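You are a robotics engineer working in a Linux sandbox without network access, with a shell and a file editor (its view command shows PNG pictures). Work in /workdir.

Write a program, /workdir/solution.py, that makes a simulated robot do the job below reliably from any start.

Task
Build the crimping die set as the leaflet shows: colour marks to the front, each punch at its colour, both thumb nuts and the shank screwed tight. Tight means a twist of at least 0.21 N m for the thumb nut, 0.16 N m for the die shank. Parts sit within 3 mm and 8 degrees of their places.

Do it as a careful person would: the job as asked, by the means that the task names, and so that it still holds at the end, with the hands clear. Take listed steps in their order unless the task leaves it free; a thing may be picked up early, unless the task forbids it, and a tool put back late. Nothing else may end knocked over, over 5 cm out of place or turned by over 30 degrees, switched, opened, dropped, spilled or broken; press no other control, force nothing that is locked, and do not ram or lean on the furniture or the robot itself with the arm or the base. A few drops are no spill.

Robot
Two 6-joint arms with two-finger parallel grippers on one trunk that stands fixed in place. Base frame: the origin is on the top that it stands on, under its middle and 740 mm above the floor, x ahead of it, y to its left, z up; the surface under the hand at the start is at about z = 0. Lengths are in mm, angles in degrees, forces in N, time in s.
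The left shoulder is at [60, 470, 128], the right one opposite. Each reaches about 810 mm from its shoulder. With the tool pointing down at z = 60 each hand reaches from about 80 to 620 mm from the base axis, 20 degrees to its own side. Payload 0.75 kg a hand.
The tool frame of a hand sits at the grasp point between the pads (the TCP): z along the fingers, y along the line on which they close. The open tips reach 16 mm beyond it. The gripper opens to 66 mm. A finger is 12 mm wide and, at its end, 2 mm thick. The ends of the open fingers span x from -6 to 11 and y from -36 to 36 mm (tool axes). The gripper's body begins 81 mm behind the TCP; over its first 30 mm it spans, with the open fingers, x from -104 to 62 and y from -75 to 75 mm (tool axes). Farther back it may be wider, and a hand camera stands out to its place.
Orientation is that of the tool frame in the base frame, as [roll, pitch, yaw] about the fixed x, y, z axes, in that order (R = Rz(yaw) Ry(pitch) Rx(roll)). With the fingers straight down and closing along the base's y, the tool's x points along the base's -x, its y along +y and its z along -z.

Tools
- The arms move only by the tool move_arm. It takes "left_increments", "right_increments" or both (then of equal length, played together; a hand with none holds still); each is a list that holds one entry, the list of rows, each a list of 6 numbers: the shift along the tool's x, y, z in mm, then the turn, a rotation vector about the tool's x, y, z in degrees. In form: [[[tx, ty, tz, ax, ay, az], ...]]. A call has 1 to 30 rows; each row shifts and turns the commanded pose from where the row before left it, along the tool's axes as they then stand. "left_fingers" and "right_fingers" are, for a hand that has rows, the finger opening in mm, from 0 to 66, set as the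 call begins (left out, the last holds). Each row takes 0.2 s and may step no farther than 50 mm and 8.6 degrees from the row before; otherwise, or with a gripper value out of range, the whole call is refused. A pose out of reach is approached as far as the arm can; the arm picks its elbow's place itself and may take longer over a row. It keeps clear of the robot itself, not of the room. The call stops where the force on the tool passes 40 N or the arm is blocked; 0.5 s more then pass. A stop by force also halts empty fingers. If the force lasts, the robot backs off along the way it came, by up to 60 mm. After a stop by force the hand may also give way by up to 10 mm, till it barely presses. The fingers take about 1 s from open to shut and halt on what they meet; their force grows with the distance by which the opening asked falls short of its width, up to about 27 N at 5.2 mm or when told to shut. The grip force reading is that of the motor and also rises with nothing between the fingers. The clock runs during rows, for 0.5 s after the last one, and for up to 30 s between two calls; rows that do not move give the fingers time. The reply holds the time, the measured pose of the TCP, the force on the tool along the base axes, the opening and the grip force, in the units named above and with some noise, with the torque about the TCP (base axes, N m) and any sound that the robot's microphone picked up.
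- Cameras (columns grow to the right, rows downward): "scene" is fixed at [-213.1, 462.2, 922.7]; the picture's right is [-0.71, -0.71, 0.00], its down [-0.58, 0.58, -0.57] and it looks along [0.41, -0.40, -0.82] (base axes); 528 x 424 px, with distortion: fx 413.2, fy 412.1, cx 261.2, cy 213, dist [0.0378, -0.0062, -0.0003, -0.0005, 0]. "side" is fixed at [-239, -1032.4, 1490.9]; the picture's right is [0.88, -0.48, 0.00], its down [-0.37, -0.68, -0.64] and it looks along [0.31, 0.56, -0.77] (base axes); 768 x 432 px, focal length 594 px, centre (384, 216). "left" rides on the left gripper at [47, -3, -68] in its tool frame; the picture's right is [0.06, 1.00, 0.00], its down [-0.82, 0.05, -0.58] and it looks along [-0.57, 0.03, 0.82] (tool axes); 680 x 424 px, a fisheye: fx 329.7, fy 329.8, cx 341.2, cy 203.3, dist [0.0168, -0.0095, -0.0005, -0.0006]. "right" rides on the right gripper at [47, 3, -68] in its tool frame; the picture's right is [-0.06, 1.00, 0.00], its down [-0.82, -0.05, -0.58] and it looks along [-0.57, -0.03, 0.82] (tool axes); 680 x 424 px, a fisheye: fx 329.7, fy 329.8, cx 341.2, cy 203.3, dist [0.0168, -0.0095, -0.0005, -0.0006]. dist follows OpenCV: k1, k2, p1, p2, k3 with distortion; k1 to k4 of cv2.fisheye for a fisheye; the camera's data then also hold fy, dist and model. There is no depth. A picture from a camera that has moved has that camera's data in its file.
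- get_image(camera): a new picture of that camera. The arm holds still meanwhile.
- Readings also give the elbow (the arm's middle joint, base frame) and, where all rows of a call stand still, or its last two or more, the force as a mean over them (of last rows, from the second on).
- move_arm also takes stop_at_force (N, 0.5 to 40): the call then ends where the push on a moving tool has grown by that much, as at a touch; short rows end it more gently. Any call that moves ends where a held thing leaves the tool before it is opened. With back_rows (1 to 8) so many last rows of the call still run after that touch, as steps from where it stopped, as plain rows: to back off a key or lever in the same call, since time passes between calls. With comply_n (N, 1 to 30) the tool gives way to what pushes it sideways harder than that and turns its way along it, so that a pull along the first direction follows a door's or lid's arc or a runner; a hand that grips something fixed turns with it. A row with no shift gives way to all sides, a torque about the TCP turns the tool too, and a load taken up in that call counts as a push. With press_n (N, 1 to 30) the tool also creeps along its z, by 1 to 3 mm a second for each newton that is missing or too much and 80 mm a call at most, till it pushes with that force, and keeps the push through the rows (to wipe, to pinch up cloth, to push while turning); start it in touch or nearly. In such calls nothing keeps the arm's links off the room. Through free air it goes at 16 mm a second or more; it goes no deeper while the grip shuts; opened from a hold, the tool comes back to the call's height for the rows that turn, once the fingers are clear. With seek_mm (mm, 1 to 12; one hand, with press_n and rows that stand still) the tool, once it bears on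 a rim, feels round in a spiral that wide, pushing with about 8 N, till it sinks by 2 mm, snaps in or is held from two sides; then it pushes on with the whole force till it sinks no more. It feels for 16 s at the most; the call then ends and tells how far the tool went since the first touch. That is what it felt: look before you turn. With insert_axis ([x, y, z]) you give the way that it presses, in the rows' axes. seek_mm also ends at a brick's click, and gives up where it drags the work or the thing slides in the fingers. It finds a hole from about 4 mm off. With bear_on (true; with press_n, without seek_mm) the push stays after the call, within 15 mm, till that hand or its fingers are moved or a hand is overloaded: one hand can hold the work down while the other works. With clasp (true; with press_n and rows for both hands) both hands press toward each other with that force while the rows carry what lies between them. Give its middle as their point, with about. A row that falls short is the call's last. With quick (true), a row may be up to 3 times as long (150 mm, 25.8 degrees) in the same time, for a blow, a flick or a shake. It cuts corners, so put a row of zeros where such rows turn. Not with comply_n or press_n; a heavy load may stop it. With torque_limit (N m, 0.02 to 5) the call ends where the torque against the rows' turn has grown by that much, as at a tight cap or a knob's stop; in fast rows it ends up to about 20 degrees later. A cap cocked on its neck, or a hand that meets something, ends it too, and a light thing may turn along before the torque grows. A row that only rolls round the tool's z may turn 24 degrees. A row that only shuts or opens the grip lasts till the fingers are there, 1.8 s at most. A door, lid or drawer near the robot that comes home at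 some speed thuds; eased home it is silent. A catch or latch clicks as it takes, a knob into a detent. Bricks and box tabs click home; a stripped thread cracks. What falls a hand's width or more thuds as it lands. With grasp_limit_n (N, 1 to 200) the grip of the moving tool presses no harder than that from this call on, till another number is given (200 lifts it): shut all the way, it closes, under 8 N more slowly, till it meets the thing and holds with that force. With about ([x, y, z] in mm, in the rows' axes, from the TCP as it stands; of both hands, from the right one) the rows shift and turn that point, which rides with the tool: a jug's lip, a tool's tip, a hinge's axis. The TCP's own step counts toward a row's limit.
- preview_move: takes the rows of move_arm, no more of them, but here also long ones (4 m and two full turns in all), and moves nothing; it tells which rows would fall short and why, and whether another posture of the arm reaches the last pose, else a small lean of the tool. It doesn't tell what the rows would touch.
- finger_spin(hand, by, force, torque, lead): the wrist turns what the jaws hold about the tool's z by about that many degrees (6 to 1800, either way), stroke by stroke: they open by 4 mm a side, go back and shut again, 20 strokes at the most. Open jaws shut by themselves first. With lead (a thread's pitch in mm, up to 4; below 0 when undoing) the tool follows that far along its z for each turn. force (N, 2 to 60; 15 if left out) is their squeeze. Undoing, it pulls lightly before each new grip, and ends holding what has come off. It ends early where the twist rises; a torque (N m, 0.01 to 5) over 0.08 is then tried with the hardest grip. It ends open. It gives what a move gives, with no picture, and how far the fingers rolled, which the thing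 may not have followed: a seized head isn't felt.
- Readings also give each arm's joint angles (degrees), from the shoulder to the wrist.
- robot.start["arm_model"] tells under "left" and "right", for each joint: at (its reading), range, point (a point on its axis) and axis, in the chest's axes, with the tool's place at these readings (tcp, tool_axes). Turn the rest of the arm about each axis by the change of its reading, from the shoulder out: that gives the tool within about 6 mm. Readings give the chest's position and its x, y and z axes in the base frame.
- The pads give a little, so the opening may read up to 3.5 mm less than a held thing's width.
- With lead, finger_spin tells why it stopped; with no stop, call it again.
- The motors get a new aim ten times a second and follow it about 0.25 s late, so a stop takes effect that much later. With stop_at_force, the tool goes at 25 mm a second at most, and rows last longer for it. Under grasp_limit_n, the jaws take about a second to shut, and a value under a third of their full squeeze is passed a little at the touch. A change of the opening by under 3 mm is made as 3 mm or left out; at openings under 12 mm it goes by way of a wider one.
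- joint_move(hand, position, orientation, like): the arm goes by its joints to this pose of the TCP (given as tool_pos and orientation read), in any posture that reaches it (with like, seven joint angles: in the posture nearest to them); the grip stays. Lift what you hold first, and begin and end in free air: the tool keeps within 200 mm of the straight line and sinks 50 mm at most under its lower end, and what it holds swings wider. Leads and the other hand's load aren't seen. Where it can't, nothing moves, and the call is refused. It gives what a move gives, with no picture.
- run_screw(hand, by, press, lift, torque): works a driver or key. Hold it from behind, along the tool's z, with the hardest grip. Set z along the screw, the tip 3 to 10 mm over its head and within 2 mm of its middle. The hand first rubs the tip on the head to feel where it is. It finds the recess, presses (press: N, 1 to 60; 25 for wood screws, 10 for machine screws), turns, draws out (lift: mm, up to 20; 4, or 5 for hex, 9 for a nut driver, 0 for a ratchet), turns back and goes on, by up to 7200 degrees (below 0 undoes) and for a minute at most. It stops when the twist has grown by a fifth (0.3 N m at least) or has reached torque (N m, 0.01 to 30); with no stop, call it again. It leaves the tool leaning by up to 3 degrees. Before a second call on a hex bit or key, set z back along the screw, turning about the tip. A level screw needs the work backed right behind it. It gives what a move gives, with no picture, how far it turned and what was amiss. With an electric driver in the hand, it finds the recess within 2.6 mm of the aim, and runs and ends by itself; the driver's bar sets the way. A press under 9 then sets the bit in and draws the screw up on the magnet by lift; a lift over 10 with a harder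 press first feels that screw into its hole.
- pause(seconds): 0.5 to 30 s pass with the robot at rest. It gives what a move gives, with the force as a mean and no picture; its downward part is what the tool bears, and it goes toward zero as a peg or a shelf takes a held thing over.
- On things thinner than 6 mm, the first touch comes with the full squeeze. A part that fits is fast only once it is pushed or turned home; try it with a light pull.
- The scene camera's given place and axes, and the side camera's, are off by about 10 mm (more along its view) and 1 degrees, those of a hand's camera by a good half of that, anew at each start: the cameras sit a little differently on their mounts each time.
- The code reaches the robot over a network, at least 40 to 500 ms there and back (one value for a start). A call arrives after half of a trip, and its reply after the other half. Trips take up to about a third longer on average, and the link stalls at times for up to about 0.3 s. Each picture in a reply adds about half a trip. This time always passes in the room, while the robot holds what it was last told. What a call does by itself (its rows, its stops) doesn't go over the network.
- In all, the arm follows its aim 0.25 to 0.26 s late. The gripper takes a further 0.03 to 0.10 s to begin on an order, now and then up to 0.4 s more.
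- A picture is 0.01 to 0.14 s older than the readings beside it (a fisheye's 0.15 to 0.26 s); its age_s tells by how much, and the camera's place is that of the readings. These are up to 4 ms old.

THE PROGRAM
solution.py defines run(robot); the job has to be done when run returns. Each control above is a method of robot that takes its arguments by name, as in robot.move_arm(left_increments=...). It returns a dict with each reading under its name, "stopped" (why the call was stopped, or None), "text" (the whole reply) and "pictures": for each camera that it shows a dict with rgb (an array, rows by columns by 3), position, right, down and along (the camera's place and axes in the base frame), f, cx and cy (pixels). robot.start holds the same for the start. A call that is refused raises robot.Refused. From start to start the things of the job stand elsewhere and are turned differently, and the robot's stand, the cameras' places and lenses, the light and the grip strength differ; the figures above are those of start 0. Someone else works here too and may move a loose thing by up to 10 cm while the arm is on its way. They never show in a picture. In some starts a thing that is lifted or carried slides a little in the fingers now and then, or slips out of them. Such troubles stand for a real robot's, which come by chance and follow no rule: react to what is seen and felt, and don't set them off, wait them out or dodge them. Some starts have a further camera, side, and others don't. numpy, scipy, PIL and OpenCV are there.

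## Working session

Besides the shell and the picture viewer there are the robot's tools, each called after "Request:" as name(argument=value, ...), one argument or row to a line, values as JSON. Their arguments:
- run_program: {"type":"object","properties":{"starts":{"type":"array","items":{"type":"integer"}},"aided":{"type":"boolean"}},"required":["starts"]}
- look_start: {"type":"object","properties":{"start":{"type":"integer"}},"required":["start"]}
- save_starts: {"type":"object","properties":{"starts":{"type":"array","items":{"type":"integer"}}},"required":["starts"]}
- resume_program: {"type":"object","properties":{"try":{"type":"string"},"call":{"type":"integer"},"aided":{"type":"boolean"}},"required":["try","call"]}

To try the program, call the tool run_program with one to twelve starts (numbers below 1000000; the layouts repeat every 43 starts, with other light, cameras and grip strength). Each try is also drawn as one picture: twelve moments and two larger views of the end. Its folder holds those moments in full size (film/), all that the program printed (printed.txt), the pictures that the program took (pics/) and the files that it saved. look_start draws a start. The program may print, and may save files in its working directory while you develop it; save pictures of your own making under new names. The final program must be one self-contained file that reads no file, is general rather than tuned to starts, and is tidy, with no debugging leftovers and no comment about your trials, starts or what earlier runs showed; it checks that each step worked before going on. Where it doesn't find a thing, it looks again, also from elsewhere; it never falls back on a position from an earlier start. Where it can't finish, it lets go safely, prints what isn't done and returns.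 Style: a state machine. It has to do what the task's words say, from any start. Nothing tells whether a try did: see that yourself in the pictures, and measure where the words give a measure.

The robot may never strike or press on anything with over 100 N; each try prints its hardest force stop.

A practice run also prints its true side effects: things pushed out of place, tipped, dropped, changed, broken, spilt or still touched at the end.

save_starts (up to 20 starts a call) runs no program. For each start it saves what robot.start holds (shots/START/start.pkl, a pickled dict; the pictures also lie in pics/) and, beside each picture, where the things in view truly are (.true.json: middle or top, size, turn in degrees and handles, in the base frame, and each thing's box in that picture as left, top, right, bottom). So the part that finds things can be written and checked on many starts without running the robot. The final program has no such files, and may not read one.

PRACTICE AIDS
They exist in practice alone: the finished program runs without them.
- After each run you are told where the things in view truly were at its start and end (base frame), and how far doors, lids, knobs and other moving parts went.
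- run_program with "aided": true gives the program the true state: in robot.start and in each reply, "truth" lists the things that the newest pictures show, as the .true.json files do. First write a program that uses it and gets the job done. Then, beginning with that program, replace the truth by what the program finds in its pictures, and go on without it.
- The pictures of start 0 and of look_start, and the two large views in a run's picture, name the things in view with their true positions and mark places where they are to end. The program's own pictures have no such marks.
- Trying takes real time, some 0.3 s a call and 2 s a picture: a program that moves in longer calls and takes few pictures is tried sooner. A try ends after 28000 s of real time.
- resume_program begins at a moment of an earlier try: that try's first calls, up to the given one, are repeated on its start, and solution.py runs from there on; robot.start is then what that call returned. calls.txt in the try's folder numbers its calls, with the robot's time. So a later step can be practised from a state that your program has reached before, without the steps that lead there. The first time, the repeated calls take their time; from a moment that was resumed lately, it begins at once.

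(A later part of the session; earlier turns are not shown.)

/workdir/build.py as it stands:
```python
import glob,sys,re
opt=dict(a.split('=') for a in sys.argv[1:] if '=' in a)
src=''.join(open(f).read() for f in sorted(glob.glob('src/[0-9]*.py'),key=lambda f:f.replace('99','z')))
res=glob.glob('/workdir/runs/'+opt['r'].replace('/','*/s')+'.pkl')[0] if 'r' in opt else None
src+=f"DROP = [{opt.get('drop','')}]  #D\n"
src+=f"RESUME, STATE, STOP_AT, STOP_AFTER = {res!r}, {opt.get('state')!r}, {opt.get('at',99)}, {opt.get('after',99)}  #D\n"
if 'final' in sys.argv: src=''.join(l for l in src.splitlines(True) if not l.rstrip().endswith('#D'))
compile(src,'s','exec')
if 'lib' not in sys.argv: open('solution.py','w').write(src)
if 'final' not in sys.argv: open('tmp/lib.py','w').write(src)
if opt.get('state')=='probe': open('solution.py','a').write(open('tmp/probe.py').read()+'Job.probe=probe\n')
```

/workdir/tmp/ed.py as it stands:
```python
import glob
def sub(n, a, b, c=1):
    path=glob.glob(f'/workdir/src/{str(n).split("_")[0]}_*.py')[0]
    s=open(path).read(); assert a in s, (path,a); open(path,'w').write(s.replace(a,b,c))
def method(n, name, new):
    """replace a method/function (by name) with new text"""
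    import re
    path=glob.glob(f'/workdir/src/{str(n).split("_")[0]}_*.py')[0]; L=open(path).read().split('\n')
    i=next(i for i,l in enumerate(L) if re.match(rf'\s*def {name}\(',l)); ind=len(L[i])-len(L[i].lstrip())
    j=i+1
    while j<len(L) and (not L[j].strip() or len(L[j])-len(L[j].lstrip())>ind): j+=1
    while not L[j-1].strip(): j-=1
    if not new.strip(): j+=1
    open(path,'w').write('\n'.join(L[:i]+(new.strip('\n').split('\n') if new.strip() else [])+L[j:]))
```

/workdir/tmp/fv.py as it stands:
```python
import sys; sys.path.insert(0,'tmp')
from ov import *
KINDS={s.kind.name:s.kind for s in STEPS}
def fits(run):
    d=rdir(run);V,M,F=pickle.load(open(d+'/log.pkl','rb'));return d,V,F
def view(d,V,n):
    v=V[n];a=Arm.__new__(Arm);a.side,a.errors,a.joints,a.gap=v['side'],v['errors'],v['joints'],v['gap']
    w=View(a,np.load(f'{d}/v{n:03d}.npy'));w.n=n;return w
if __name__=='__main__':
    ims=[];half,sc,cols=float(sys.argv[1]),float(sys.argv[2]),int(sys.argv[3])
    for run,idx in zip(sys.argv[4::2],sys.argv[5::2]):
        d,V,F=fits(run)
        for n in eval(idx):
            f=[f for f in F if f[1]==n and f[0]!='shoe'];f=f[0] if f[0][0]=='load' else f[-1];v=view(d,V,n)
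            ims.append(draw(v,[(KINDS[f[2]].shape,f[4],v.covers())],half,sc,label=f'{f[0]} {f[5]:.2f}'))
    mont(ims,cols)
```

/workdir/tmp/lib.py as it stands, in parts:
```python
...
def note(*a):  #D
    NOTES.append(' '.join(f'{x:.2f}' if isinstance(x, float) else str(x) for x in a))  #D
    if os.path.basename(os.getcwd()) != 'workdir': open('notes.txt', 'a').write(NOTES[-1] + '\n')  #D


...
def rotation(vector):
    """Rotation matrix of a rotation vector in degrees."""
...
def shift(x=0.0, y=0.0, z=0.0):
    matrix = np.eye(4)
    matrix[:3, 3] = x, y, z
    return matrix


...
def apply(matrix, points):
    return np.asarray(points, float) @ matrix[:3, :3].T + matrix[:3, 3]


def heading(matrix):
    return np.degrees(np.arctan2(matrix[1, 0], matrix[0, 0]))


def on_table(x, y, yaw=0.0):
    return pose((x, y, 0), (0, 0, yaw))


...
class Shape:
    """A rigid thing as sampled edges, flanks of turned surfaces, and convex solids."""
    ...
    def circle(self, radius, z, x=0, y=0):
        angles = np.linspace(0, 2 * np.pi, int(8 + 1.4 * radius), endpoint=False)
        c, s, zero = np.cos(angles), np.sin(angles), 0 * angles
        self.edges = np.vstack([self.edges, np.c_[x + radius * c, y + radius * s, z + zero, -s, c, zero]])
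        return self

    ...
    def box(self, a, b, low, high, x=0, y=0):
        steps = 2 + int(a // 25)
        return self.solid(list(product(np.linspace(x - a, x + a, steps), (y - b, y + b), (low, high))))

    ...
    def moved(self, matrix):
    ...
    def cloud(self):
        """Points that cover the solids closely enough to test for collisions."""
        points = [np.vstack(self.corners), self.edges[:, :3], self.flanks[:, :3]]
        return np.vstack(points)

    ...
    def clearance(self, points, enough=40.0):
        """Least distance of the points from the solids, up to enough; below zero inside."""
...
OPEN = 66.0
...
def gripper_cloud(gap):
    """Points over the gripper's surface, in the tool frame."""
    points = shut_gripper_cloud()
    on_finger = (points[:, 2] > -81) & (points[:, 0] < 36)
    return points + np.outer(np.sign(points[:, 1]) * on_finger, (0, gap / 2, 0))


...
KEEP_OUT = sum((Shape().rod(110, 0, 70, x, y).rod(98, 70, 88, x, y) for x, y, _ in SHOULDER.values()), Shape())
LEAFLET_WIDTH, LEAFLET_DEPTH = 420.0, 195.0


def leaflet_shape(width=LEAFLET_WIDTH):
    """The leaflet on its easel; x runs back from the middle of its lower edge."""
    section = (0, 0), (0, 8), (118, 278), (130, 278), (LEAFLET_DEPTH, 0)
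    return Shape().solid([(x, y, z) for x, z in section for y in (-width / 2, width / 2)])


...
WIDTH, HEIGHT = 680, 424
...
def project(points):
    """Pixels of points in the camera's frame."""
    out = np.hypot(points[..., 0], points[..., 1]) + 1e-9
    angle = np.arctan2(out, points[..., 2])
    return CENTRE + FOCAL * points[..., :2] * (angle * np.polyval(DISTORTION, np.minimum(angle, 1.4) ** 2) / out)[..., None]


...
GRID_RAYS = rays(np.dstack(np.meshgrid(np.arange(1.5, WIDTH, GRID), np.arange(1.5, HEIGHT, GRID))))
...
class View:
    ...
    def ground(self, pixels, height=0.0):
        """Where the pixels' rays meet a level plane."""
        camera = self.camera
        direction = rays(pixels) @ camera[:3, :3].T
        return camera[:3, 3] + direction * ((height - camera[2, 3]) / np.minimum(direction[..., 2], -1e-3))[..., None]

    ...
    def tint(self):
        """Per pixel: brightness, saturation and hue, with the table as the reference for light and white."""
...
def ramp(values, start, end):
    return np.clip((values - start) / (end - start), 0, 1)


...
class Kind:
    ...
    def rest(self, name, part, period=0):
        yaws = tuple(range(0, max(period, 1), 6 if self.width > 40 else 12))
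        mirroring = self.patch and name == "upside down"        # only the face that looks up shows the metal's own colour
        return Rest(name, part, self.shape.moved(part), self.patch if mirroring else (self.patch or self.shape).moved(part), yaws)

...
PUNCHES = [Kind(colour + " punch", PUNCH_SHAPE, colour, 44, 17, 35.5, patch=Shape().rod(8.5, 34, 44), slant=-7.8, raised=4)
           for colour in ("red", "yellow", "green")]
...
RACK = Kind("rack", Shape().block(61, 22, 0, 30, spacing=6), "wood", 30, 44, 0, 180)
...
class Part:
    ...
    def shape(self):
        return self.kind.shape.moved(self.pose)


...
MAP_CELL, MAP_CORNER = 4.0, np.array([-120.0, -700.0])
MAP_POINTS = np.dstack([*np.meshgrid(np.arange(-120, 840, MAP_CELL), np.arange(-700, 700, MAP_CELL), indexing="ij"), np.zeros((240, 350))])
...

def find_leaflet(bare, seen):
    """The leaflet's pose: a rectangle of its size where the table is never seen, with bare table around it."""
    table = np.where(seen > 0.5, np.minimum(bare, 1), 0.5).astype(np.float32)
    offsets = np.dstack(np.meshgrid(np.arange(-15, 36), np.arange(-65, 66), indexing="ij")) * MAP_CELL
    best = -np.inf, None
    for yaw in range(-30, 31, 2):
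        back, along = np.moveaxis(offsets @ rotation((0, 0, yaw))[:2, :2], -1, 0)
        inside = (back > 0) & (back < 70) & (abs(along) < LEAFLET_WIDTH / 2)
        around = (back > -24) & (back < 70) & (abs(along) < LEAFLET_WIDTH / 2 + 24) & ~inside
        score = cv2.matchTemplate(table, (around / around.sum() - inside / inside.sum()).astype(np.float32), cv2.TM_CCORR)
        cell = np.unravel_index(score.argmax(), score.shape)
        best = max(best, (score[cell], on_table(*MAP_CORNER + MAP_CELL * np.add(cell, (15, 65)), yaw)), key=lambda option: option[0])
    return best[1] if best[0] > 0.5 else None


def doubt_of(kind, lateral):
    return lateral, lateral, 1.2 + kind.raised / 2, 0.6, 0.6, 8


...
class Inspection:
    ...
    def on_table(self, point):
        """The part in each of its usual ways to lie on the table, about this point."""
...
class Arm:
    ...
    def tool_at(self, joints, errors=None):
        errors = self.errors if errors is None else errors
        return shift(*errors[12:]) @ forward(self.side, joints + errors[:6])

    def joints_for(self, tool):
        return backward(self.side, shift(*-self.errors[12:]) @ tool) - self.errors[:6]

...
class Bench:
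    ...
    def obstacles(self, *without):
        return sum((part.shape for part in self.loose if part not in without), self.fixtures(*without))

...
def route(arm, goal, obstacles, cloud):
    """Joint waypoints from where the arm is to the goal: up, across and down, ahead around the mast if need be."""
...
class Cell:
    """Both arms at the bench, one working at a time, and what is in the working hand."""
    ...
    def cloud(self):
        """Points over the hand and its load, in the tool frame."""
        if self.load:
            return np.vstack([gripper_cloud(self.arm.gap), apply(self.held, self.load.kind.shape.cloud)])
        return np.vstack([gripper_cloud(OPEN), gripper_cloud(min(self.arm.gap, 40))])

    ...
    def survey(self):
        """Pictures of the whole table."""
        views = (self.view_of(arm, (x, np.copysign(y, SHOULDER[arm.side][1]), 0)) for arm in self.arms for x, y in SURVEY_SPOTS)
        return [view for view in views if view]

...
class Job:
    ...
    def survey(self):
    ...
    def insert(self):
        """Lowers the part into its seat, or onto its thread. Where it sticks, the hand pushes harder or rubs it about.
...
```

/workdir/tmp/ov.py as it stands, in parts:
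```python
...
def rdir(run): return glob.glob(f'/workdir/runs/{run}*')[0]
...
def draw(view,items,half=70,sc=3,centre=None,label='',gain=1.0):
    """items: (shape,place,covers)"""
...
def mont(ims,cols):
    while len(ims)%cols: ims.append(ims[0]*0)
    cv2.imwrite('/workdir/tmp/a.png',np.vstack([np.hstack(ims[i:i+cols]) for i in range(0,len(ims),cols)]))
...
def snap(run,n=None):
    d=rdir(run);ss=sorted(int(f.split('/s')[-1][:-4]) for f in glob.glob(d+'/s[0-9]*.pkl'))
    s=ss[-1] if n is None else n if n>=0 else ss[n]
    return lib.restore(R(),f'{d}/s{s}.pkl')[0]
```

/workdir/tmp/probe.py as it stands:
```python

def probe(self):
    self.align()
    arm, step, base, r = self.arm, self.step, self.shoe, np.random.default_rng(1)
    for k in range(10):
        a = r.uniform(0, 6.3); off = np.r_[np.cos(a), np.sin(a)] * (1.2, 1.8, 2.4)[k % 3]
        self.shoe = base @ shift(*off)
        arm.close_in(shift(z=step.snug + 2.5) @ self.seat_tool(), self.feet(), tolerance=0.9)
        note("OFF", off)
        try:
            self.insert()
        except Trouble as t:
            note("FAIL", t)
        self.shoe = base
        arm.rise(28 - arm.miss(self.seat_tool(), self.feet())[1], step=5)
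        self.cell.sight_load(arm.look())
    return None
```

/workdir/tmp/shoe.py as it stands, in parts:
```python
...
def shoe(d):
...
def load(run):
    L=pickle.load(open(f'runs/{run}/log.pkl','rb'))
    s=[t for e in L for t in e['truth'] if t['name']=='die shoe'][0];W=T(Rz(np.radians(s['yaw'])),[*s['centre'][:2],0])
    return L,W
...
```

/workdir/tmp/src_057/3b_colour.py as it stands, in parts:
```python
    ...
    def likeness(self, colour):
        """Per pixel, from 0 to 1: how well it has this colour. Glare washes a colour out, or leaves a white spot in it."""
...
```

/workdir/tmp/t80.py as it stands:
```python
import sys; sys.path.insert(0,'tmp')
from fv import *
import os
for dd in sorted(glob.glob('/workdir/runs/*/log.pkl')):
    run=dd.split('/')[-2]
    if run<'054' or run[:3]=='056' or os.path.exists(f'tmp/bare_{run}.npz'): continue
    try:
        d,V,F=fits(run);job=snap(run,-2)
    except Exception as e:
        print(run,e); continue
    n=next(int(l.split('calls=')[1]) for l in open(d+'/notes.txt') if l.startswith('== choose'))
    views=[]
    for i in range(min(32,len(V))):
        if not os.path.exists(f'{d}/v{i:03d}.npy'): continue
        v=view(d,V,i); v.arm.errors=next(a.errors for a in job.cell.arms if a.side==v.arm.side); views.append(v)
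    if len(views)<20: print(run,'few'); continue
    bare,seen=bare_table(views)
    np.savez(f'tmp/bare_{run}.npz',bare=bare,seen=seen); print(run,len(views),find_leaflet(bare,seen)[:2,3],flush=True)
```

```bash
cd /workdir && cat > tmp/t81.py <<'E'
import sys; sys.path.insert(0,'tmp')
from fv import *
ims=[]
for f in sorted(glob.glob('tmp/bare_*.npz'))[-12:]:
    z=np.load(f);bare,seen=z['bare'],z['seen']
    table=np.where(seen>0.5,np.minimum(bare,1),0.5)
    im=cv2.cvtColor((table*255).astype(np.uint8),cv2.COLOR_GRAY2BGR)
    L=find_leaflet(bare,seen)
    if L is not None:
        q=(apply(L,[(0,-210,0),(0,210,0),(70,210,0),(70,-210,0)])[:,:2]-MAP_CORNER)/MAP_CELL
        cv2.polylines(im,[q[:,::-1].astype(np.int32)],True,(0,0,255),1)
    im=np.ascontiguousarray(im[::-1,::-1]);cv2.putText(im,f[9:-4],(4,230),0,.5,(0,255,255),1);ims.append(im)
mont(ims,4)
E
python tmp/t81.py
```

```text
(no output)
```

View /workdir/tmp/a.png

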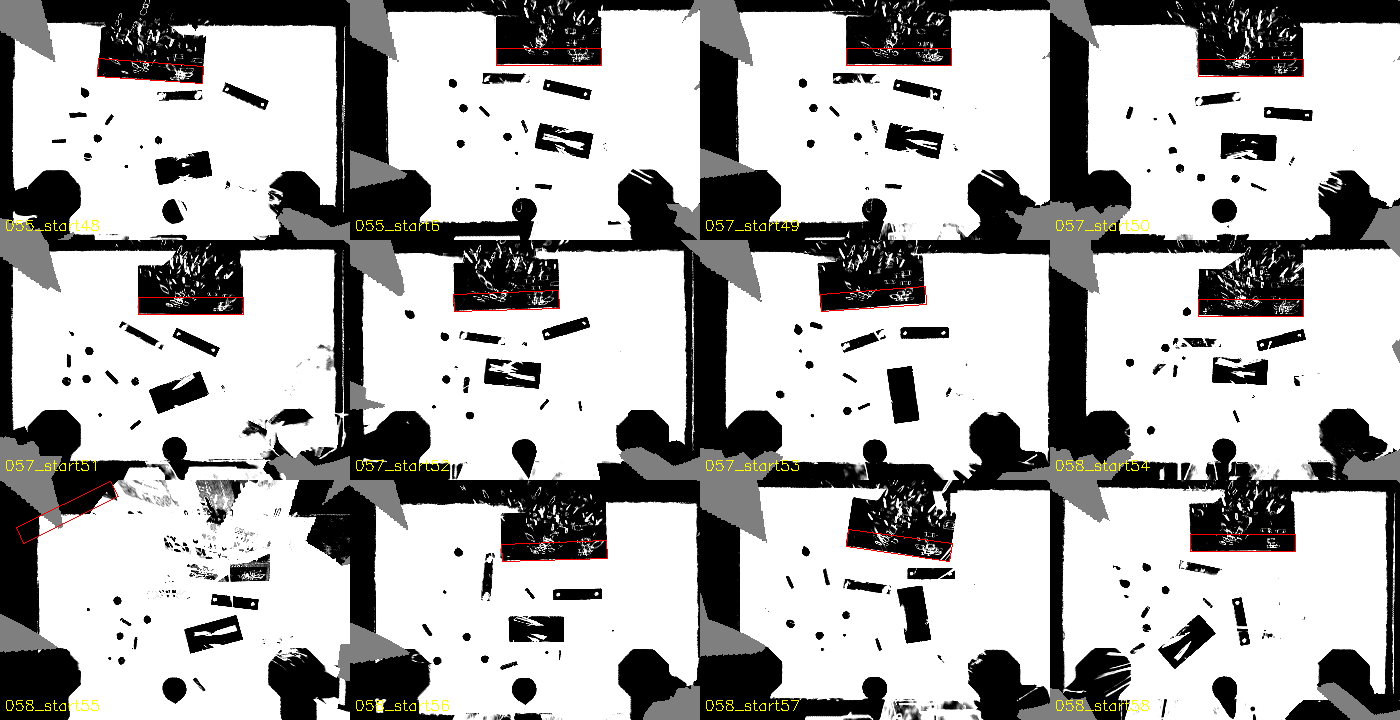

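```bash
cd /workdir && cat src/3b_colour.py; cat > tmp/t82.py <<'E'
import sys; sys.path.insert(0,'tmp')
from fv import *
run='058_start55';d,V,F=fits(run)
ims=[]
for i in (2,3,4,10,11,12,17,20,25):
    v=view(d,V,i);a=cv2.resize(v.rgb[::-1,::-1,::-1].astype(np.uint8),None,fx=.4,fy=.4);b=cv2.resize(cv2.cvtColor((v.likeness('table')[::-1,::-1]*255).astype(np.uint8),cv2.COLOR_GRAY2BGR),None,fx=.4,fy=.4)
    ims+= [np.vstack([a,b])]
z=np.load(f'tmp/bare_{run}.npz');r=z['bare']/(z['seen']+0.01)
ims.append(cv2.resize(cv2.cvtColor((r[::-1,::-1]*255).astype(np.uint8),cv2.COLOR_GRAY2BGR),ims[0].shape[1::-1]))
mont(ims,5)
E
python tmp/t82.py
```

```text
    @cached_property
    def open_pixels(self):
        """1 where the picture shows something other than the fingers or the lens's dark corners."""
        directions = GRID_RAYS.reshape(-1, 3)
        hidden = fingers(self.gap).moved(inverse(self.arm.mount)).hides(np.zeros(3), 300 * directions, grow=0.8)
        clear = (~hidden & (directions[:, 2] > 0.53)).reshape(GRID_RAYS.shape[:2])
        return cv2.resize(clear.astype(np.float32), (WIDTH, HEIGHT), interpolation=cv2.INTER_NEAREST)

    @cached_property
    def over_bench(self):
        """1 where an open pixel's ray ends within the working area."""
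        x, y, _ = np.moveaxis(self.ground(project(GRID_RAYS)), -1, 0)
        inside = ((x > -130) & (x < 820) & (abs(y) < 700)).astype(np.float32)
        return cv2.resize(inside, (WIDTH, HEIGHT), interpolation=cv2.INTER_NEAREST) * self.open_pixels

    @cached_property
    def tint(self):
        """Per pixel: brightness, saturation and hue, with the table as the reference for light and white."""
        red, green, blue = np.moveaxis(np.log(cv2.GaussianBlur(self.rgb.astype(np.float32), (0, 0), 0.7) + 6), -1, 0)
        tint = np.dstack([green, red - green, blue - green])
        bench = tint[::3, ::3][self.over_bench[::3, ::3] > 0]
        brown = bench[(bench[:, 1] - bench[:, 2] > 0.12) & (bench[:, 0] > 3.3)]
        table = np.median(brown if len(brown) else tint.reshape(-1, 3), axis=0)
        bright, red, blue = np.moveaxis(tint - table + np.float32(TABLE_TINT), -1, 0)
        return bright.copy(), np.hypot(red, blue), np.degrees(np.arctan2(red, -blue))

    def likeness(self, colour):
        """Per pixel, from 0 to 1: how well it has this colour. Glare washes a colour out, or leaves a white spot in it."""
        bright, saturation, hue = self.tint
        red, green, blue = np.moveaxis(self.rgb > 244, -1, 0)
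        likeness = COLOURS[colour](bright, saturation, hue).astype(np.float32)
        if colour == "red":
            likeness = np.maximum(likeness, (red & ~green) * ramp(saturation, 0.07, 0.13) * band(hue, 68, 118, 4))
        if colour in ("brass", "yellow"):
            likeness = np.maximum(likeness, red & green & ~blue)
        if colour in ("brass", "yellow", "orange", "red"):
            likeness = np.maximum(likeness, red * cv2.morphologyEx(likeness, cv2.MORPH_CLOSE, np.ones((13, 13), np.uint8)))
        return likeness.astype(np.float32) * self.open_pixels

    def clear_of(self, shape, depth=1200):
        """1 where the bench is seen past the fingers, and past the shape as far as it is nearer than depth."""
        camera = self.camera
        ends = apply(camera, depth * GRID_RAYS.reshape(-1, 3))
        clear = ~shape.hides(camera[:3, 3], ends, grow=2.5).reshape(GRID_RAYS.shape[:2])
        return cv2.resize(clear.astype(np.float32), (WIDTH, HEIGHT), interpolation=cv2.INTER_NEAREST) * self.over_bench

    def silhouette(self, shape, place, origin, size):
        """The shape drawn into a window of the picture."""
        image = np.zeros(size[::-1], np.uint8)
        relative = inverse(self.camera) @ place
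        for corners in shape.corners:
            outline = cv2.convexHull(((project(apply(relative, corners)) - origin) * 8).astype(np.int32))
            cv2.fillConvexPoly(image, outline, 1, shift=3)
        return image

    def overlap(self, likeness, shape, place, reach, clear=None):
        """Slides a lying shape by up to reach pixels to where it covers the colour best; gives the score and the pose."""
        pixels = self.pixels(apply(place, np.vstack(shape.corners)))
        rim = int(np.clip(0.2 * np.ptp(pixels, axis=0).min(), 3, 10))
        low, high = np.floor(pixels.min(0) - rim - 1).astype(int), np.ceil(pixels.max(0) + rim + 1).astype(int)
        if (high - low).max() > 900:
            return 0.0, place
        inside = self.silhouette(shape, place, low, high - low)
        around = cv2.dilate(inside, np.ones((2 * rim + 1,) * 2, np.uint8)) - inside
        size, middle = tuple((high - low + 2 * reach).tolist()), tuple((low + high - 1) / 2)
        window = np.float32([[1, 0, reach - low[0]], [0, 1, reach - low[1]]])
        colour, seen = (cv2.warpAffine(image, window, size) for image in (likeness, self.open_pixels if clear is None else clear))
        hit, spill, shown = (cv2.matchTemplate(image, mask.astype(np.float32), cv2.TM_CCORR)
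                             for image, mask in ((colour, inside), (colour, around), (seen, inside)))
        score = hit / (np.maximum(shown, 0.6 * inside.sum()) + spill + 1)
        _, best, _, at = cv2.minMaxLoc(score)
        height = np.vstack(shape.corners)[:, 2].mean() + place[2, 3]
        before, after = self.ground(np.array([middle, np.add(middle, at) - reach]), height)
        return best, shift(*(after - before)) @ place

    def contrast(self, colour, shape, place):
        """How much more of the colour there is just inside a shape's outline than just outside it."""
        inside = self.silhouette(shape, place, (0, 0), (WIDTH, HEIGHT))
        depth = cv2.distanceTransform(inside, cv2.DIST_L2, 3) - cv2.distanceTransform(1 - inside, cv2.DIST_L2, 3)
        likeness = self.likeness(colour)
        inner, outer = ((abs(depth - middle) < 3) * self.open_pixels for middle in (6, -6))
        return (likeness * inner).sum() / (inner.sum() + 1) - (likeness * outer).sum() / (outer.sum() + 1)

    def blobs(self, likeness, least):
        """Middle, half size and area of the coloured patches, largest first."""
        _, _, stats, middles = cv2.connectedComponentsWithStats((likeness > 0.5).astype(np.uint8))
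        found = [(middle, max(box[2:4]) // 2, box[4]) for box, middle in zip(stats[1:], middles[1:]) if box[4] >= least]
        return sorted(found, key=lambda blob: -blob[2])


def ramp(values, start, end):
    return np.clip((values - start) / (end - start), 0, 1)


def band(values, low, high, soft):
    return ramp(values, low - soft, low + soft) * ramp(values, high + soft, high - soft)


def steel(bright, saturation, hue):
    return ramp(saturation, 0.19, 0.12) * ramp(bright, -0.45, -0.2)


def black(bright, saturation, hue):
    return np.maximum(ramp(saturation, 0.22, 0.16) * ramp(bright, 0.0, -0.2), ramp(saturation, 0.5, 0.4) * ramp(bright, -0.8, -1.05))


TABLE_TINT = (0, 0.19, -0.19)
COLOURS = {
    "table": lambda bright, saturation, hue: band(saturation, 0.17, 0.36, 0.02) * band(hue, 25, 65, 3) * ramp(bright, -0.9, -0.7),
    "wood": lambda bright, saturation, hue: band(saturation, 0.34, 0.62, 0.03) * band(hue, 27, 48, 3) * ramp(bright, -0.7, -0.5),
    "shoe": lambda bright, saturation, hue: band(saturation, 0.12, 0.36, 0.03) * band(hue, -135, -100, 8) * ramp(bright, -0.8, -0.5),
    "blue": lambda bright, saturation, hue: ramp(saturation, 0.28, 0.42) * band(hue, -172, -128, 6),
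    "orange": lambda bright, saturation, hue: ramp(saturation, 0.48, 0.62) * band(hue, 27, 62, 3),
    "brass": lambda bright, saturation, hue: ramp(saturation, 0.42, 0.58) * band(hue, 4, 27, 3),
    "red": lambda bright, saturation, hue: ramp(saturation, 0.22, 0.36) * band(hue, 68, 102, 4),
    "yellow": lambda bright, saturation, hue: ramp(saturation, 0.2, 0.32) * band(hue, -10, 16, 3) * ramp(bright, -0.35, 0),
    "green": lambda bright, saturation, hue: ramp(saturation, 0.2, 0.32) * band(hue, -72, -28, 5),
    "steel": steel,
    "black": black,
    "black and steel": lambda *tint: np.minimum(steel(*tint) + black(*tint), 1),
}
```

View /workdir/tmp/a.png

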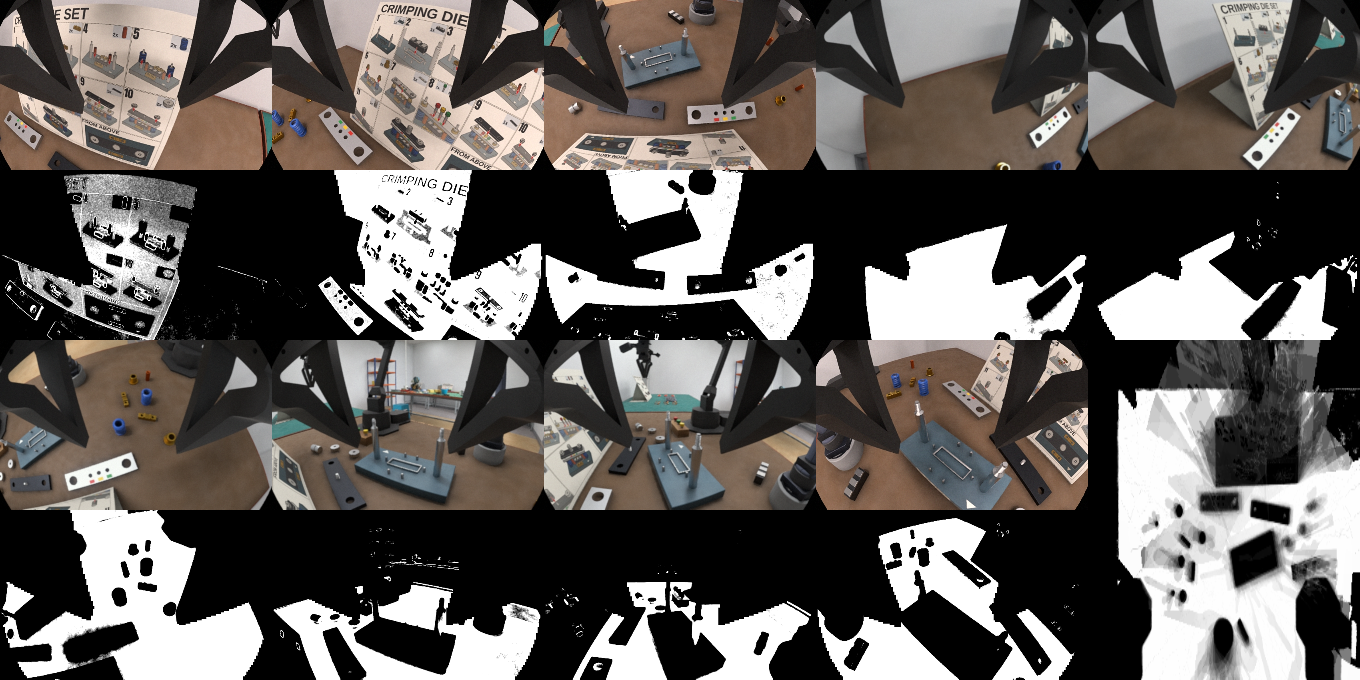

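```bash
cd /workdir && cp -r src tmp/src_058 && cd tmp && cat > e.py <<'E'
from ed import *
sub(2,'LEAFLET_WIDTH, LEAFLET_DEPTH = 420.0, 195.0','LEAFLET_WIDTH, LEAFLET_DEPTH = 420.0, 195.0\nLEAFLET_ZONE = 460.0, 400.0     # it stands farther ahead than this, and within so much to either side')
method('3b','over_bench','''
    def over_bench(self):
        """1 where an open pixel's ray ends within the working area."""
        return self.over(lambda x, y: (x > -130) & (x < 820) & (abs(y) < 700)) * self.open_pixels

    def over(self, region):
        x, y, _ = np.moveaxis(self.ground(project(GRID_RAYS)), -1, 0)
        return cv2.resize(region(x, y).astype(np.float32), (WIDTH, HEIGHT), interpolation=cv2.INTER_NEAREST)
''')
sub('3b','''        bench = tint[::3, ::3][self.over_bench[::3, ::3] > 0]
        brown = bench[(bench[:, 1] - bench[:, 2] > 0.12) & (bench[:, 0] > 3.3)]
        table = np.median(brown if len(brown) else tint.reshape(-1, 3), axis=0)
''','''        brown = (self.over_bench > 0) & (red - blue > 0.12) & (green > 3.3)
        no_paper = self.over(lambda x, y: (x < LEAFLET_ZONE[0]) | (abs(y) > LEAFLET_ZONE[1])) > 0
        chosen = next(mask for mask in (brown & no_paper, brown, green > 0) if mask.sum() > 4000)
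        table = np.median(tint[::3, ::3][chosen[::3, ::3]], axis=0)
''')
method('4b','find_leaflet','''
def find_leaflet(bare, seen):
    """The leaflet's pose: a rectangle of its size where the table is hardly ever seen, with bare table around it."""
    table = np.where(seen > 0.5, ramp(bare / (seen + 1e-3), 0.12, 0.4), 0.5).astype(np.float32)
    offsets = np.dstack(np.meshgrid(np.arange(-15, 36), np.arange(-65, 66), indexing="ij")) * MAP_CELL
    middles = MAP_POINTS[15:-35, 65:-65]
    possible = (middles[..., 0] > LEAFLET_ZONE[0] - 60) & (middles[..., 0] < 660) & (abs(middles[..., 1]) < 280)
    best = -np.inf, None
    for yaw in range(-20, 21, 2):
        back, along = np.moveaxis(offsets @ rotation((0, 0, yaw))[:2, :2], -1, 0)
        inside = (back > 0) & (back < 70) & (abs(along) < LEAFLET_WIDTH / 2)
        around = (back > -24) & (back < 70) & (abs(along) < LEAFLET_WIDTH / 2 + 24) & ~inside
        score = possible * cv2.matchTemplate(table, (around / around.sum() - inside / inside.sum()).astype(np.float32), cv2.TM_CCORR)
        cell = np.unravel_index(score.argmax(), score.shape)
        best = max(best, (score[cell], on_table(*middles[cell][:2], yaw)), key=lambda option: option[0])
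    note("leaflet", best[0], best[1][:2, 3], heading(best[1]))  #D
    return best[1] if best[0] > 0.45 else None
''')
E
python e.py && cd .. && python build.py lib && mkdir -p tmp/old && mv tmp/bare_*.npz tmp/old/ && python tmp/t80.py >/dev/null && cat > tmp/t83.py <<'E'
import sys; sys.path.insert(0,'tmp')
from fv import *
np.set_printoptions(precision=0,suppress=True)
lib.note=lambda *a: print('  %.2f'%a[1],a[2],round(a[3]),end='')
for f in sorted(glob.glob('tmp/bare_*.npz')):
    print(f[9:-4],end='')
    for g in (f.replace('tmp/','tmp/old/'),f):
        z=np.load(g);find_leaflet(z['bare'],z['seen'])
    print()
E
python tmp/t83.py; python tmp/t81.py
```

```text
054_start15  0.96 [548. -72.] 0  0.96 [548. -72.] 0
054_start29  0.90 [ 484. -152.] 4  0.90 [ 484. -152.] 4
054_start30  0.94 [560. -52.] 6  0.93 [560. -52.] 6
054_start43  0.94 [564.   8.] 6  0.93 [564.   8.] 6
054_start6  0.96 [576. -96.] 0  0.95 [576. -96.] 0
054_start8  0.95 [540. -64.] 0  0.95 [540. -64.] 0
055_start44  0.94 [516. -40.] 4  0.94 [516. -40.] 4
055_start45  0.95 [504. -76.] 6  0.95 [504. -76.] 6
055_start46  0.95 [512. -84.] 0  0.95 [512. -84.] 0
055_start47  0.94 [512. -88.] 4  0.94 [512. -88.] 4
055_start48  0.96 [516.  96.] -4  0.96 [516.  96.] -4
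055_start6  0.97 [576. -96.] 0  0.95 [576. -96.] 0
057_start49  0.94 [576. -96.] 0  0.93 [576. -96.] 0
057_start50  0.93 [ 532. -104.] 0  0.93 [ 532. -104.] 0
057_start51  0.94 [536. -64.] 0  0.94 [536. -64.] 0
057_start52  0.92 [560.  68.] 2  0.92 [560.  68.] 2
057_start53  0.95 [568.   4.] 4  0.95 [568.   4.] 4
058_start54  0.89 [ 528. -108.] 0  0.89 [ 528. -108.] 0
058_start55  0.86 [ 428. -172.] 0  0.86 [ 424. -168.] 0
058_start56  0.90 [ 516. -120.] 2  0.90 [ 516. -120.] 2
058_start57  0.94 [540. -92.] -8  0.93 [544. -88.] -8
058_start58  0.95 [548. -72.] 0  0.95 [548. -72.] 0
```

View /workdir/tmp/a.png

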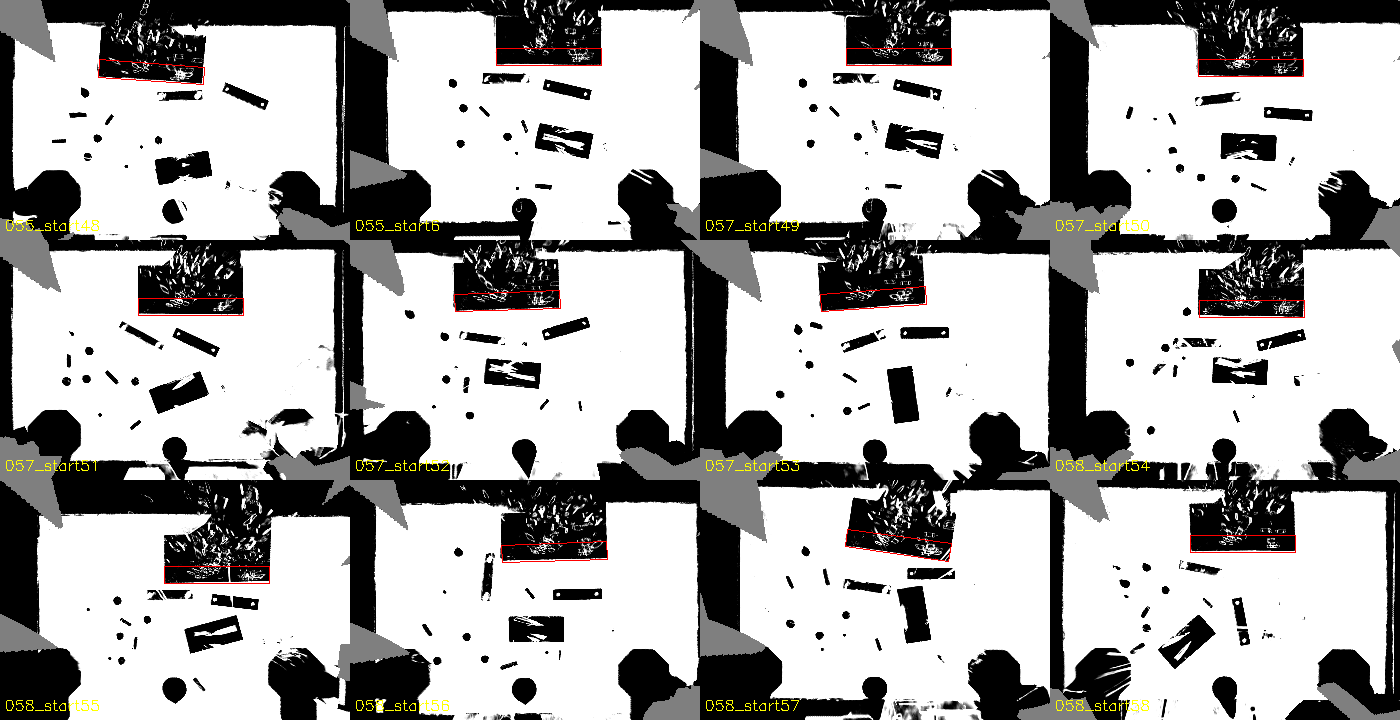

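```bash
cd /workdir && cat > tmp/t84.py <<'E'
import sys; sys.path.insert(0,'tmp')
from fv import *
np.set_printoptions(precision=0,suppress=True)
cl=gripper_cloud(OPEN)
for run in ('058_start55','054_start29','058_start56','058_start57','057_start52'):
    d=rdir(run);V,M,F=pickle.load(open(d+'/log.pkl','rb'));job=snap(run,-2)
    z=np.load(f'tmp/bare_{run}.npz');L=find_leaflet(z['bare'],z['seen'])
    for x in (L[0,3],424,400):
        sh=leaflet_shape().moved(shift(x-L[0,3])@L);out=[]
        for a,b in ((0,V[15]['t']),(V[15]['t'],V[31]['t'])):
            least=999
            for m in M:
                if a<m[1]<=b:
                    arm=next(r for r in job.cell.arms if r.side==m[0])
                    for q in np.linspace(m[2],m[4],12): least=min(least,sh.clearance(apply(arm.tool_at(q),cl),200))
            out.append(round(least))
        print(run,x,out,job.bench.shoe[:2,3])
# survey with a nearer default
class Rb:
    start=pickle.load(open(sorted(glob.glob('shots/*/start.pkl'))[0],'rb'))
for x in (470,440,410):
    c=Cell(Rb);c.bench.leaflet=leaflet_shape(760).moved(shift(x));res=[]
    def travel(goal,opening=None):
        route(c.arm,goal,c.bench.obstacles()+KEEP_OUT,c.cloud());c.arm.joints=c.arm.joints_for(goal);res.append(goal[:3,3])
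    c.travel=travel
    for a in c.arms: a.look=lambda:1
    print(x,len(c.survey()),np.array(res[1:9]).tolist().__repr__()[:0],[tuple(int(v) for v in r) for r in res[1:9]])
E
python tmp/t84.py
```

```text
058_start55 424.0 [54, 73] [ 220. -154.]
058_start55 424 [54, 73] [ 220. -154.]
058_start55 400 [32, 51] [ 220. -154.]
054_start29 484.0 [80, 128] [230. -89.]
054_start29 424 [43, 78] [230. -89.]
054_start29 400 [35, 56] [230. -89.]
058_start56 516.0 [106, 125] [240. -48.]
058_start56 424 [52, 42] [240. -48.]
058_start56 400 [35, 20] [240. -48.]
058_start57 544.0 [99, 140] [ 299. -159.]
058_start57 424 [41, 31] [ 299. -159.]
058_start57 400 [22, 9] [ 299. -159.]
057_start52 560.0 [135, 155] [303.  46.]
057_start52 424 [51, 30] [303.  46.]
057_start52 400 [34, 8] [303.  46.]
470 16  [(211, -359, 268), (378, -352, 268), (446, -321, 258), (398, -169, 237), (390, -114, 268), (251, -97, 268), (98, -100, 268), (108, -270, 268)]
440 16  [(211, -359, 268), (378, -352, 268), (446, -321, 258), (398, -169, 237), (390, -114, 268), (251, -97, 268), (98, -100, 268), (108, -270, 268)]
410 16  [(211, -359, 268), (378, -352, 268), (446, -321, 258), (398, -169, 237), (390, -114, 268), (251, -97, 268), (98, -100, 268), (108, -270, 268)]
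```

```bash
cd /workdir && grep -n "robot's body" -B12 -A3 runs/058_start56/notes.txt | cut -c1-220 | sed -n 1,70p; grep -l "robot's body" runs/0[45]*/notes.txt; grep -n "^MAST\|^ARM_BASES\|^KEEP_OUT" -A2 src/*.py
```

```text
757-  part 222 thumb nut upside down 0.86 0.60 81 [ 0.3  0.2  0.6  0.  -0.  -0. ]
758-   close n0.7/6.1 g0.6/-0.3
759-  part 223 thumb nut upside down 0.90 0.73 78 [ 0.   0.1  0.1 -0.   0.  -0. ]
760-   close g0.8/3.6 g0.8/0.5
761-== grasp t=2126 calls=1329
762-   lower g1.4/9.9:2 g0.4/3.2:2 g0.6/-0.0:0
763-  gap [4.2 5.5 4.  1.4 0.9 2. ] 30.00 32.00 24.00 [ 0.5  0.6  1.  -0.3 -0.3  0.5]
764-== lift t=2132 calls=1333
765-  load 224 1.09 0.85 1.09 0.85 72 [-0.2  0.1  0.4  0.1  0.8  0.1]
766-== set_down t=2134 calls=1336
767-  load 225 0.88 0.72 0.88 0.72 71 [ 0.3 -0.   0.1  0.2  1.7  0.1]
768-   lower n2.2/48.6:2 g1.5/42.8:2 g2.3/34.4:1 g1.6/28.0:2 g1.3/21.1:2 g0.7/14.8:2 g0.1/11.6:1 g1.9/9.6:1 g2.5/6.0:1 g2.4/4.4:5 g1.2/3.1:6 g1.0/2.2:12
769:STOPPED right move_arm None ["right hand out of reach, approached as far as the arm can: row 1 (row 1: the arm would meet the robot's body; short by 14.0 mm and 1.0 degrees)"]
770-TROUBLE the right arm was stopped
771-== recover t=2161 calls=1354
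772:STOPPED right move_arm None ["right hand out of reach, approached as far as the arm can: row 1 (row 1: the arm would meet the robot's body; short by 13.0 mm and 1.0 degrees)"]
773-TROUBLE the right arm was stopped
774-== recover t=2164 calls=1356
775:STOPPED right move_arm None ["right hand out of reach, approached as far as the arm can: row 1 (row 1: the arm would meet the robot's body; short by 13.0 mm and 1.0 degrees)"]
776-TROUBLE the right arm was stopped
777-== recover t=2166 calls=1358
778:STOPPED right move_arm None ["right hand out of reach, approached as far as the arm can: row 1 (row 1: the arm would meet the robot's body; short by 13.0 mm and 1.0 degrees)"]
779-TROUBLE the right arm was stopped
780-== recover t=2169 calls=1360
781:STOPPED right move_arm None ["right hand out of reach, approached as far as the arm can: row 1 (row 1: the arm would meet the robot's body; short by 13.0 mm and 1.0 degrees)"]
782-TROUBLE the right arm was stopped
783-== recover t=2172 calls=1362
784-== choose t=2182 calls=1370
runs/040_start7/notes.txt
runs/049_start29/notes.txt
runs/058_start56/notes.txt
src/2_shapes.py:253:MAST = Shape().rod(52, 0, 50).rod(46, 50, 120).rod(30, 120, 900)
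src/2_shapes.py:254:ARM_BASES = sum((Shape().rod(106, 0, 20, x, y).rod(72, 20, 190, x, y) for x, y, _ in SHOULDER.values()), Shape())
src/2_shapes.py-255-# The robot refuses to move a hand into this room around the base of an arm.
src/2_shapes.py:256:KEEP_OUT = sum((Shape().rod(110, 0, 70, x, y).rod(98, 70, 88, x, y) for x, y, _ in SHOULDER.values()), Shape())
src/2_shapes.py-257-LEAFLET_WIDTH, LEAFLET_DEPTH = 420.0, 195.0
src/2_shapes.py-258-LEAFLET_ZONE = 460.0, 400.0     # it stands farther ahead than this, and within so much to either side
```

```bash
cd /workdir && python - <<'E'
import sys; sys.path.insert(0,'tmp')
from fv import *
d,V,F=fits('058_start57')
S={}
for n,v in enumerate(V[:32]):
    for x in v['truth'] or []:
        if 'punch' in x['name'] and 'plate' not in x['name'] or 'rack' in x['name']: S.setdefault((x['name'],tuple(np.round(x['centre'])),x.get('tilt')),[]).append(n)
for k,v in S.items(): print(k,v)
job=snap('058_start57',sorted(int(f.split('/s')[-1][:-4]) for f in glob.glob(d+'/s[0-9]*.pkl'))[1])
for p in job.bench.parts:
    if p.kind in PUNCHES or p.kind is RACK: print(p.kind.name,p.rest and p.rest.name,p.place[:3,3].round() if p.rest else None)
E
grep -n "punch" runs/058_start57/notes.txt | grep -v plate | cut -c1-200 | head -40
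```

```text
('wire punch', (np.float64(178.0), np.float64(-339.0), np.float64(26.0)), 0) [0, 1, 2, 3, 4, 5, 6, 7, 8, 9, 10, 11, 12, 13, 14, 15, 16, 17, 18, 19, 20, 21, 22, 23, 24, 25, 26, 27, 28, 29, 30, 31]
('sleeve punch', (np.float64(359.0), np.float64(-326.0), np.float64(22.0)), 0) [0, 1, 2, 3, 4, 5, 6, 7, 8, 9, 10, 11, 12, 13, 14, 15, 16, 17, 18, 19, 20, 21, 22, 23, 24, 25, 26, 27, 28, 29, 30, 31]
('trim punch', (np.float64(152.0), np.float64(-306.0), np.float64(26.0)), 0) [0, 1, 2, 3, 4, 5, 6, 7, 8, 9, 10, 11, 12, 13, 14, 15, 16, 17, 18, 19, 20, 21, 22, 23, 24, 25, 26, 27, 28, 29, 30, 31]
red punch upright [ 183. -343.    0.]
yellow punch upright [ 364. -331.    1.]
green punch upright [ 157. -309.   -1.]
rack None None
58:found red punch upright 0.90 [ 182.8 -342.6    0.5] -0.00
62:found yellow punch upright 0.86 [ 364.3 -330.5    0.9] -0.00
65:found green punch upright 0.79 [ 157.  -309.2   -1. ] -0.00
455:plan red punch upright [ 182.8 -342.6] right 0.04 None [ 322.2 -154.6   55. ] [50.7 14.4 94.7 -0.5 72.7  8.1]
457:  part 128 red punch upright 0.94 0.80 40 [ 0.8  1.4 -2.   0.1 -0.  -0. ]
459:  part 129 red punch upright 0.96 0.75 44 [-0.  -0.2  0.6  0.  -0.1  0. ]
466:TROUBLE DROP red punch
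468:LOST red punch [ 189.2 -312.8  117.8] [133.  134.4 117.8]
472:on shoe red punch [136, 137, 138, 139, 140] [('askew', 0.15, array([171.3, 114.9,  59.2]), array([ 0.1, -0.9, -0.4])), ('askew', 0.15, array([170.6, 115.2,  59.5]), array([ 0.2, -0.9, -0.4])), ('a
473:TROUBLE the red punch was not found
477:on shoe red punch [162, 163, 164, 165, 166] [('askew', 0.14, array([171.2, 115.8,  58.7]), array([ 0.2, -0.9, -0.4])), ('upright', 0.11, array([-22.4,   1.1,  76.6]), array([-0., -0.,  1.])), ('as
478:found red punch lying 0.44 [ 182.3 -398.6   -0.6] 167.35
479:identify red punch [168, 169] [('askew', 0.48), ('askew', 0.48), ('askew', 0.47), ('askew', 0.46), ('lying', 0.24), ('lying', 0.19), ('lying', 0.17)]
482:TROUBLE no way to move the red punch
485:TROUBLE no way to move the red punch
488:TROUBLE no way to move the red punch
491:TROUBLE no way to move the red punch
494:TROUBLE no way to move the red punch
497:TROUBLE no way to move the red punch
```

```bash
cd /workdir && python - <<'E'
import sys; sys.path.insert(0,'tmp')
from fv import *
d,V,F=fits('058_start57')
ims=[]
for n in (1,2,4):
    v=view(d,V,n);ims.append(draw(v,[(Shape().box(.1,.1,0,.1).circle(.1,0),shift(364,-330,25),Shape())],45,4))
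for n in (128,168,169):
    v=view(d,V,n);ims.append(draw(v,[(Shape().box(.1,.1,0,.1).circle(.1,0),shift(178,-360,15),Shape())],90,2))
    print([(x['name'],np.round(x['centre']),x['tilt']) for x in V[n]['truth'] if 'punch' in x['name']])
mont(ims,3)
E
```

```text
[('punch plate', array([ 293., -154.,   83.]), 0), ('wire punch', array([ 178., -339.,   26.]), 0), ('sleeve punch', array([ 359., -326.,   22.]), 0), ('trim punch', array([ 152., -306.,   26.]), 0)]
[('punch plate', array([ 293., -154.,   83.]), 0), ('wire punch', array([ 157., -391.,   22.]), 180), ('sleeve punch', array([ 359., -326.,   22.]), 0), ('trim punch', array([ 152., -306.,   26.]), 0)]
[('punch plate', array([ 293., -154.,   83.]), 0), ('wire punch', array([ 157., -391.,   22.]), 180), ('sleeve punch', array([ 359., -326.,   22.]), 0), ('trim punch', array([ 152., -306.,   26.]), 0)]
```

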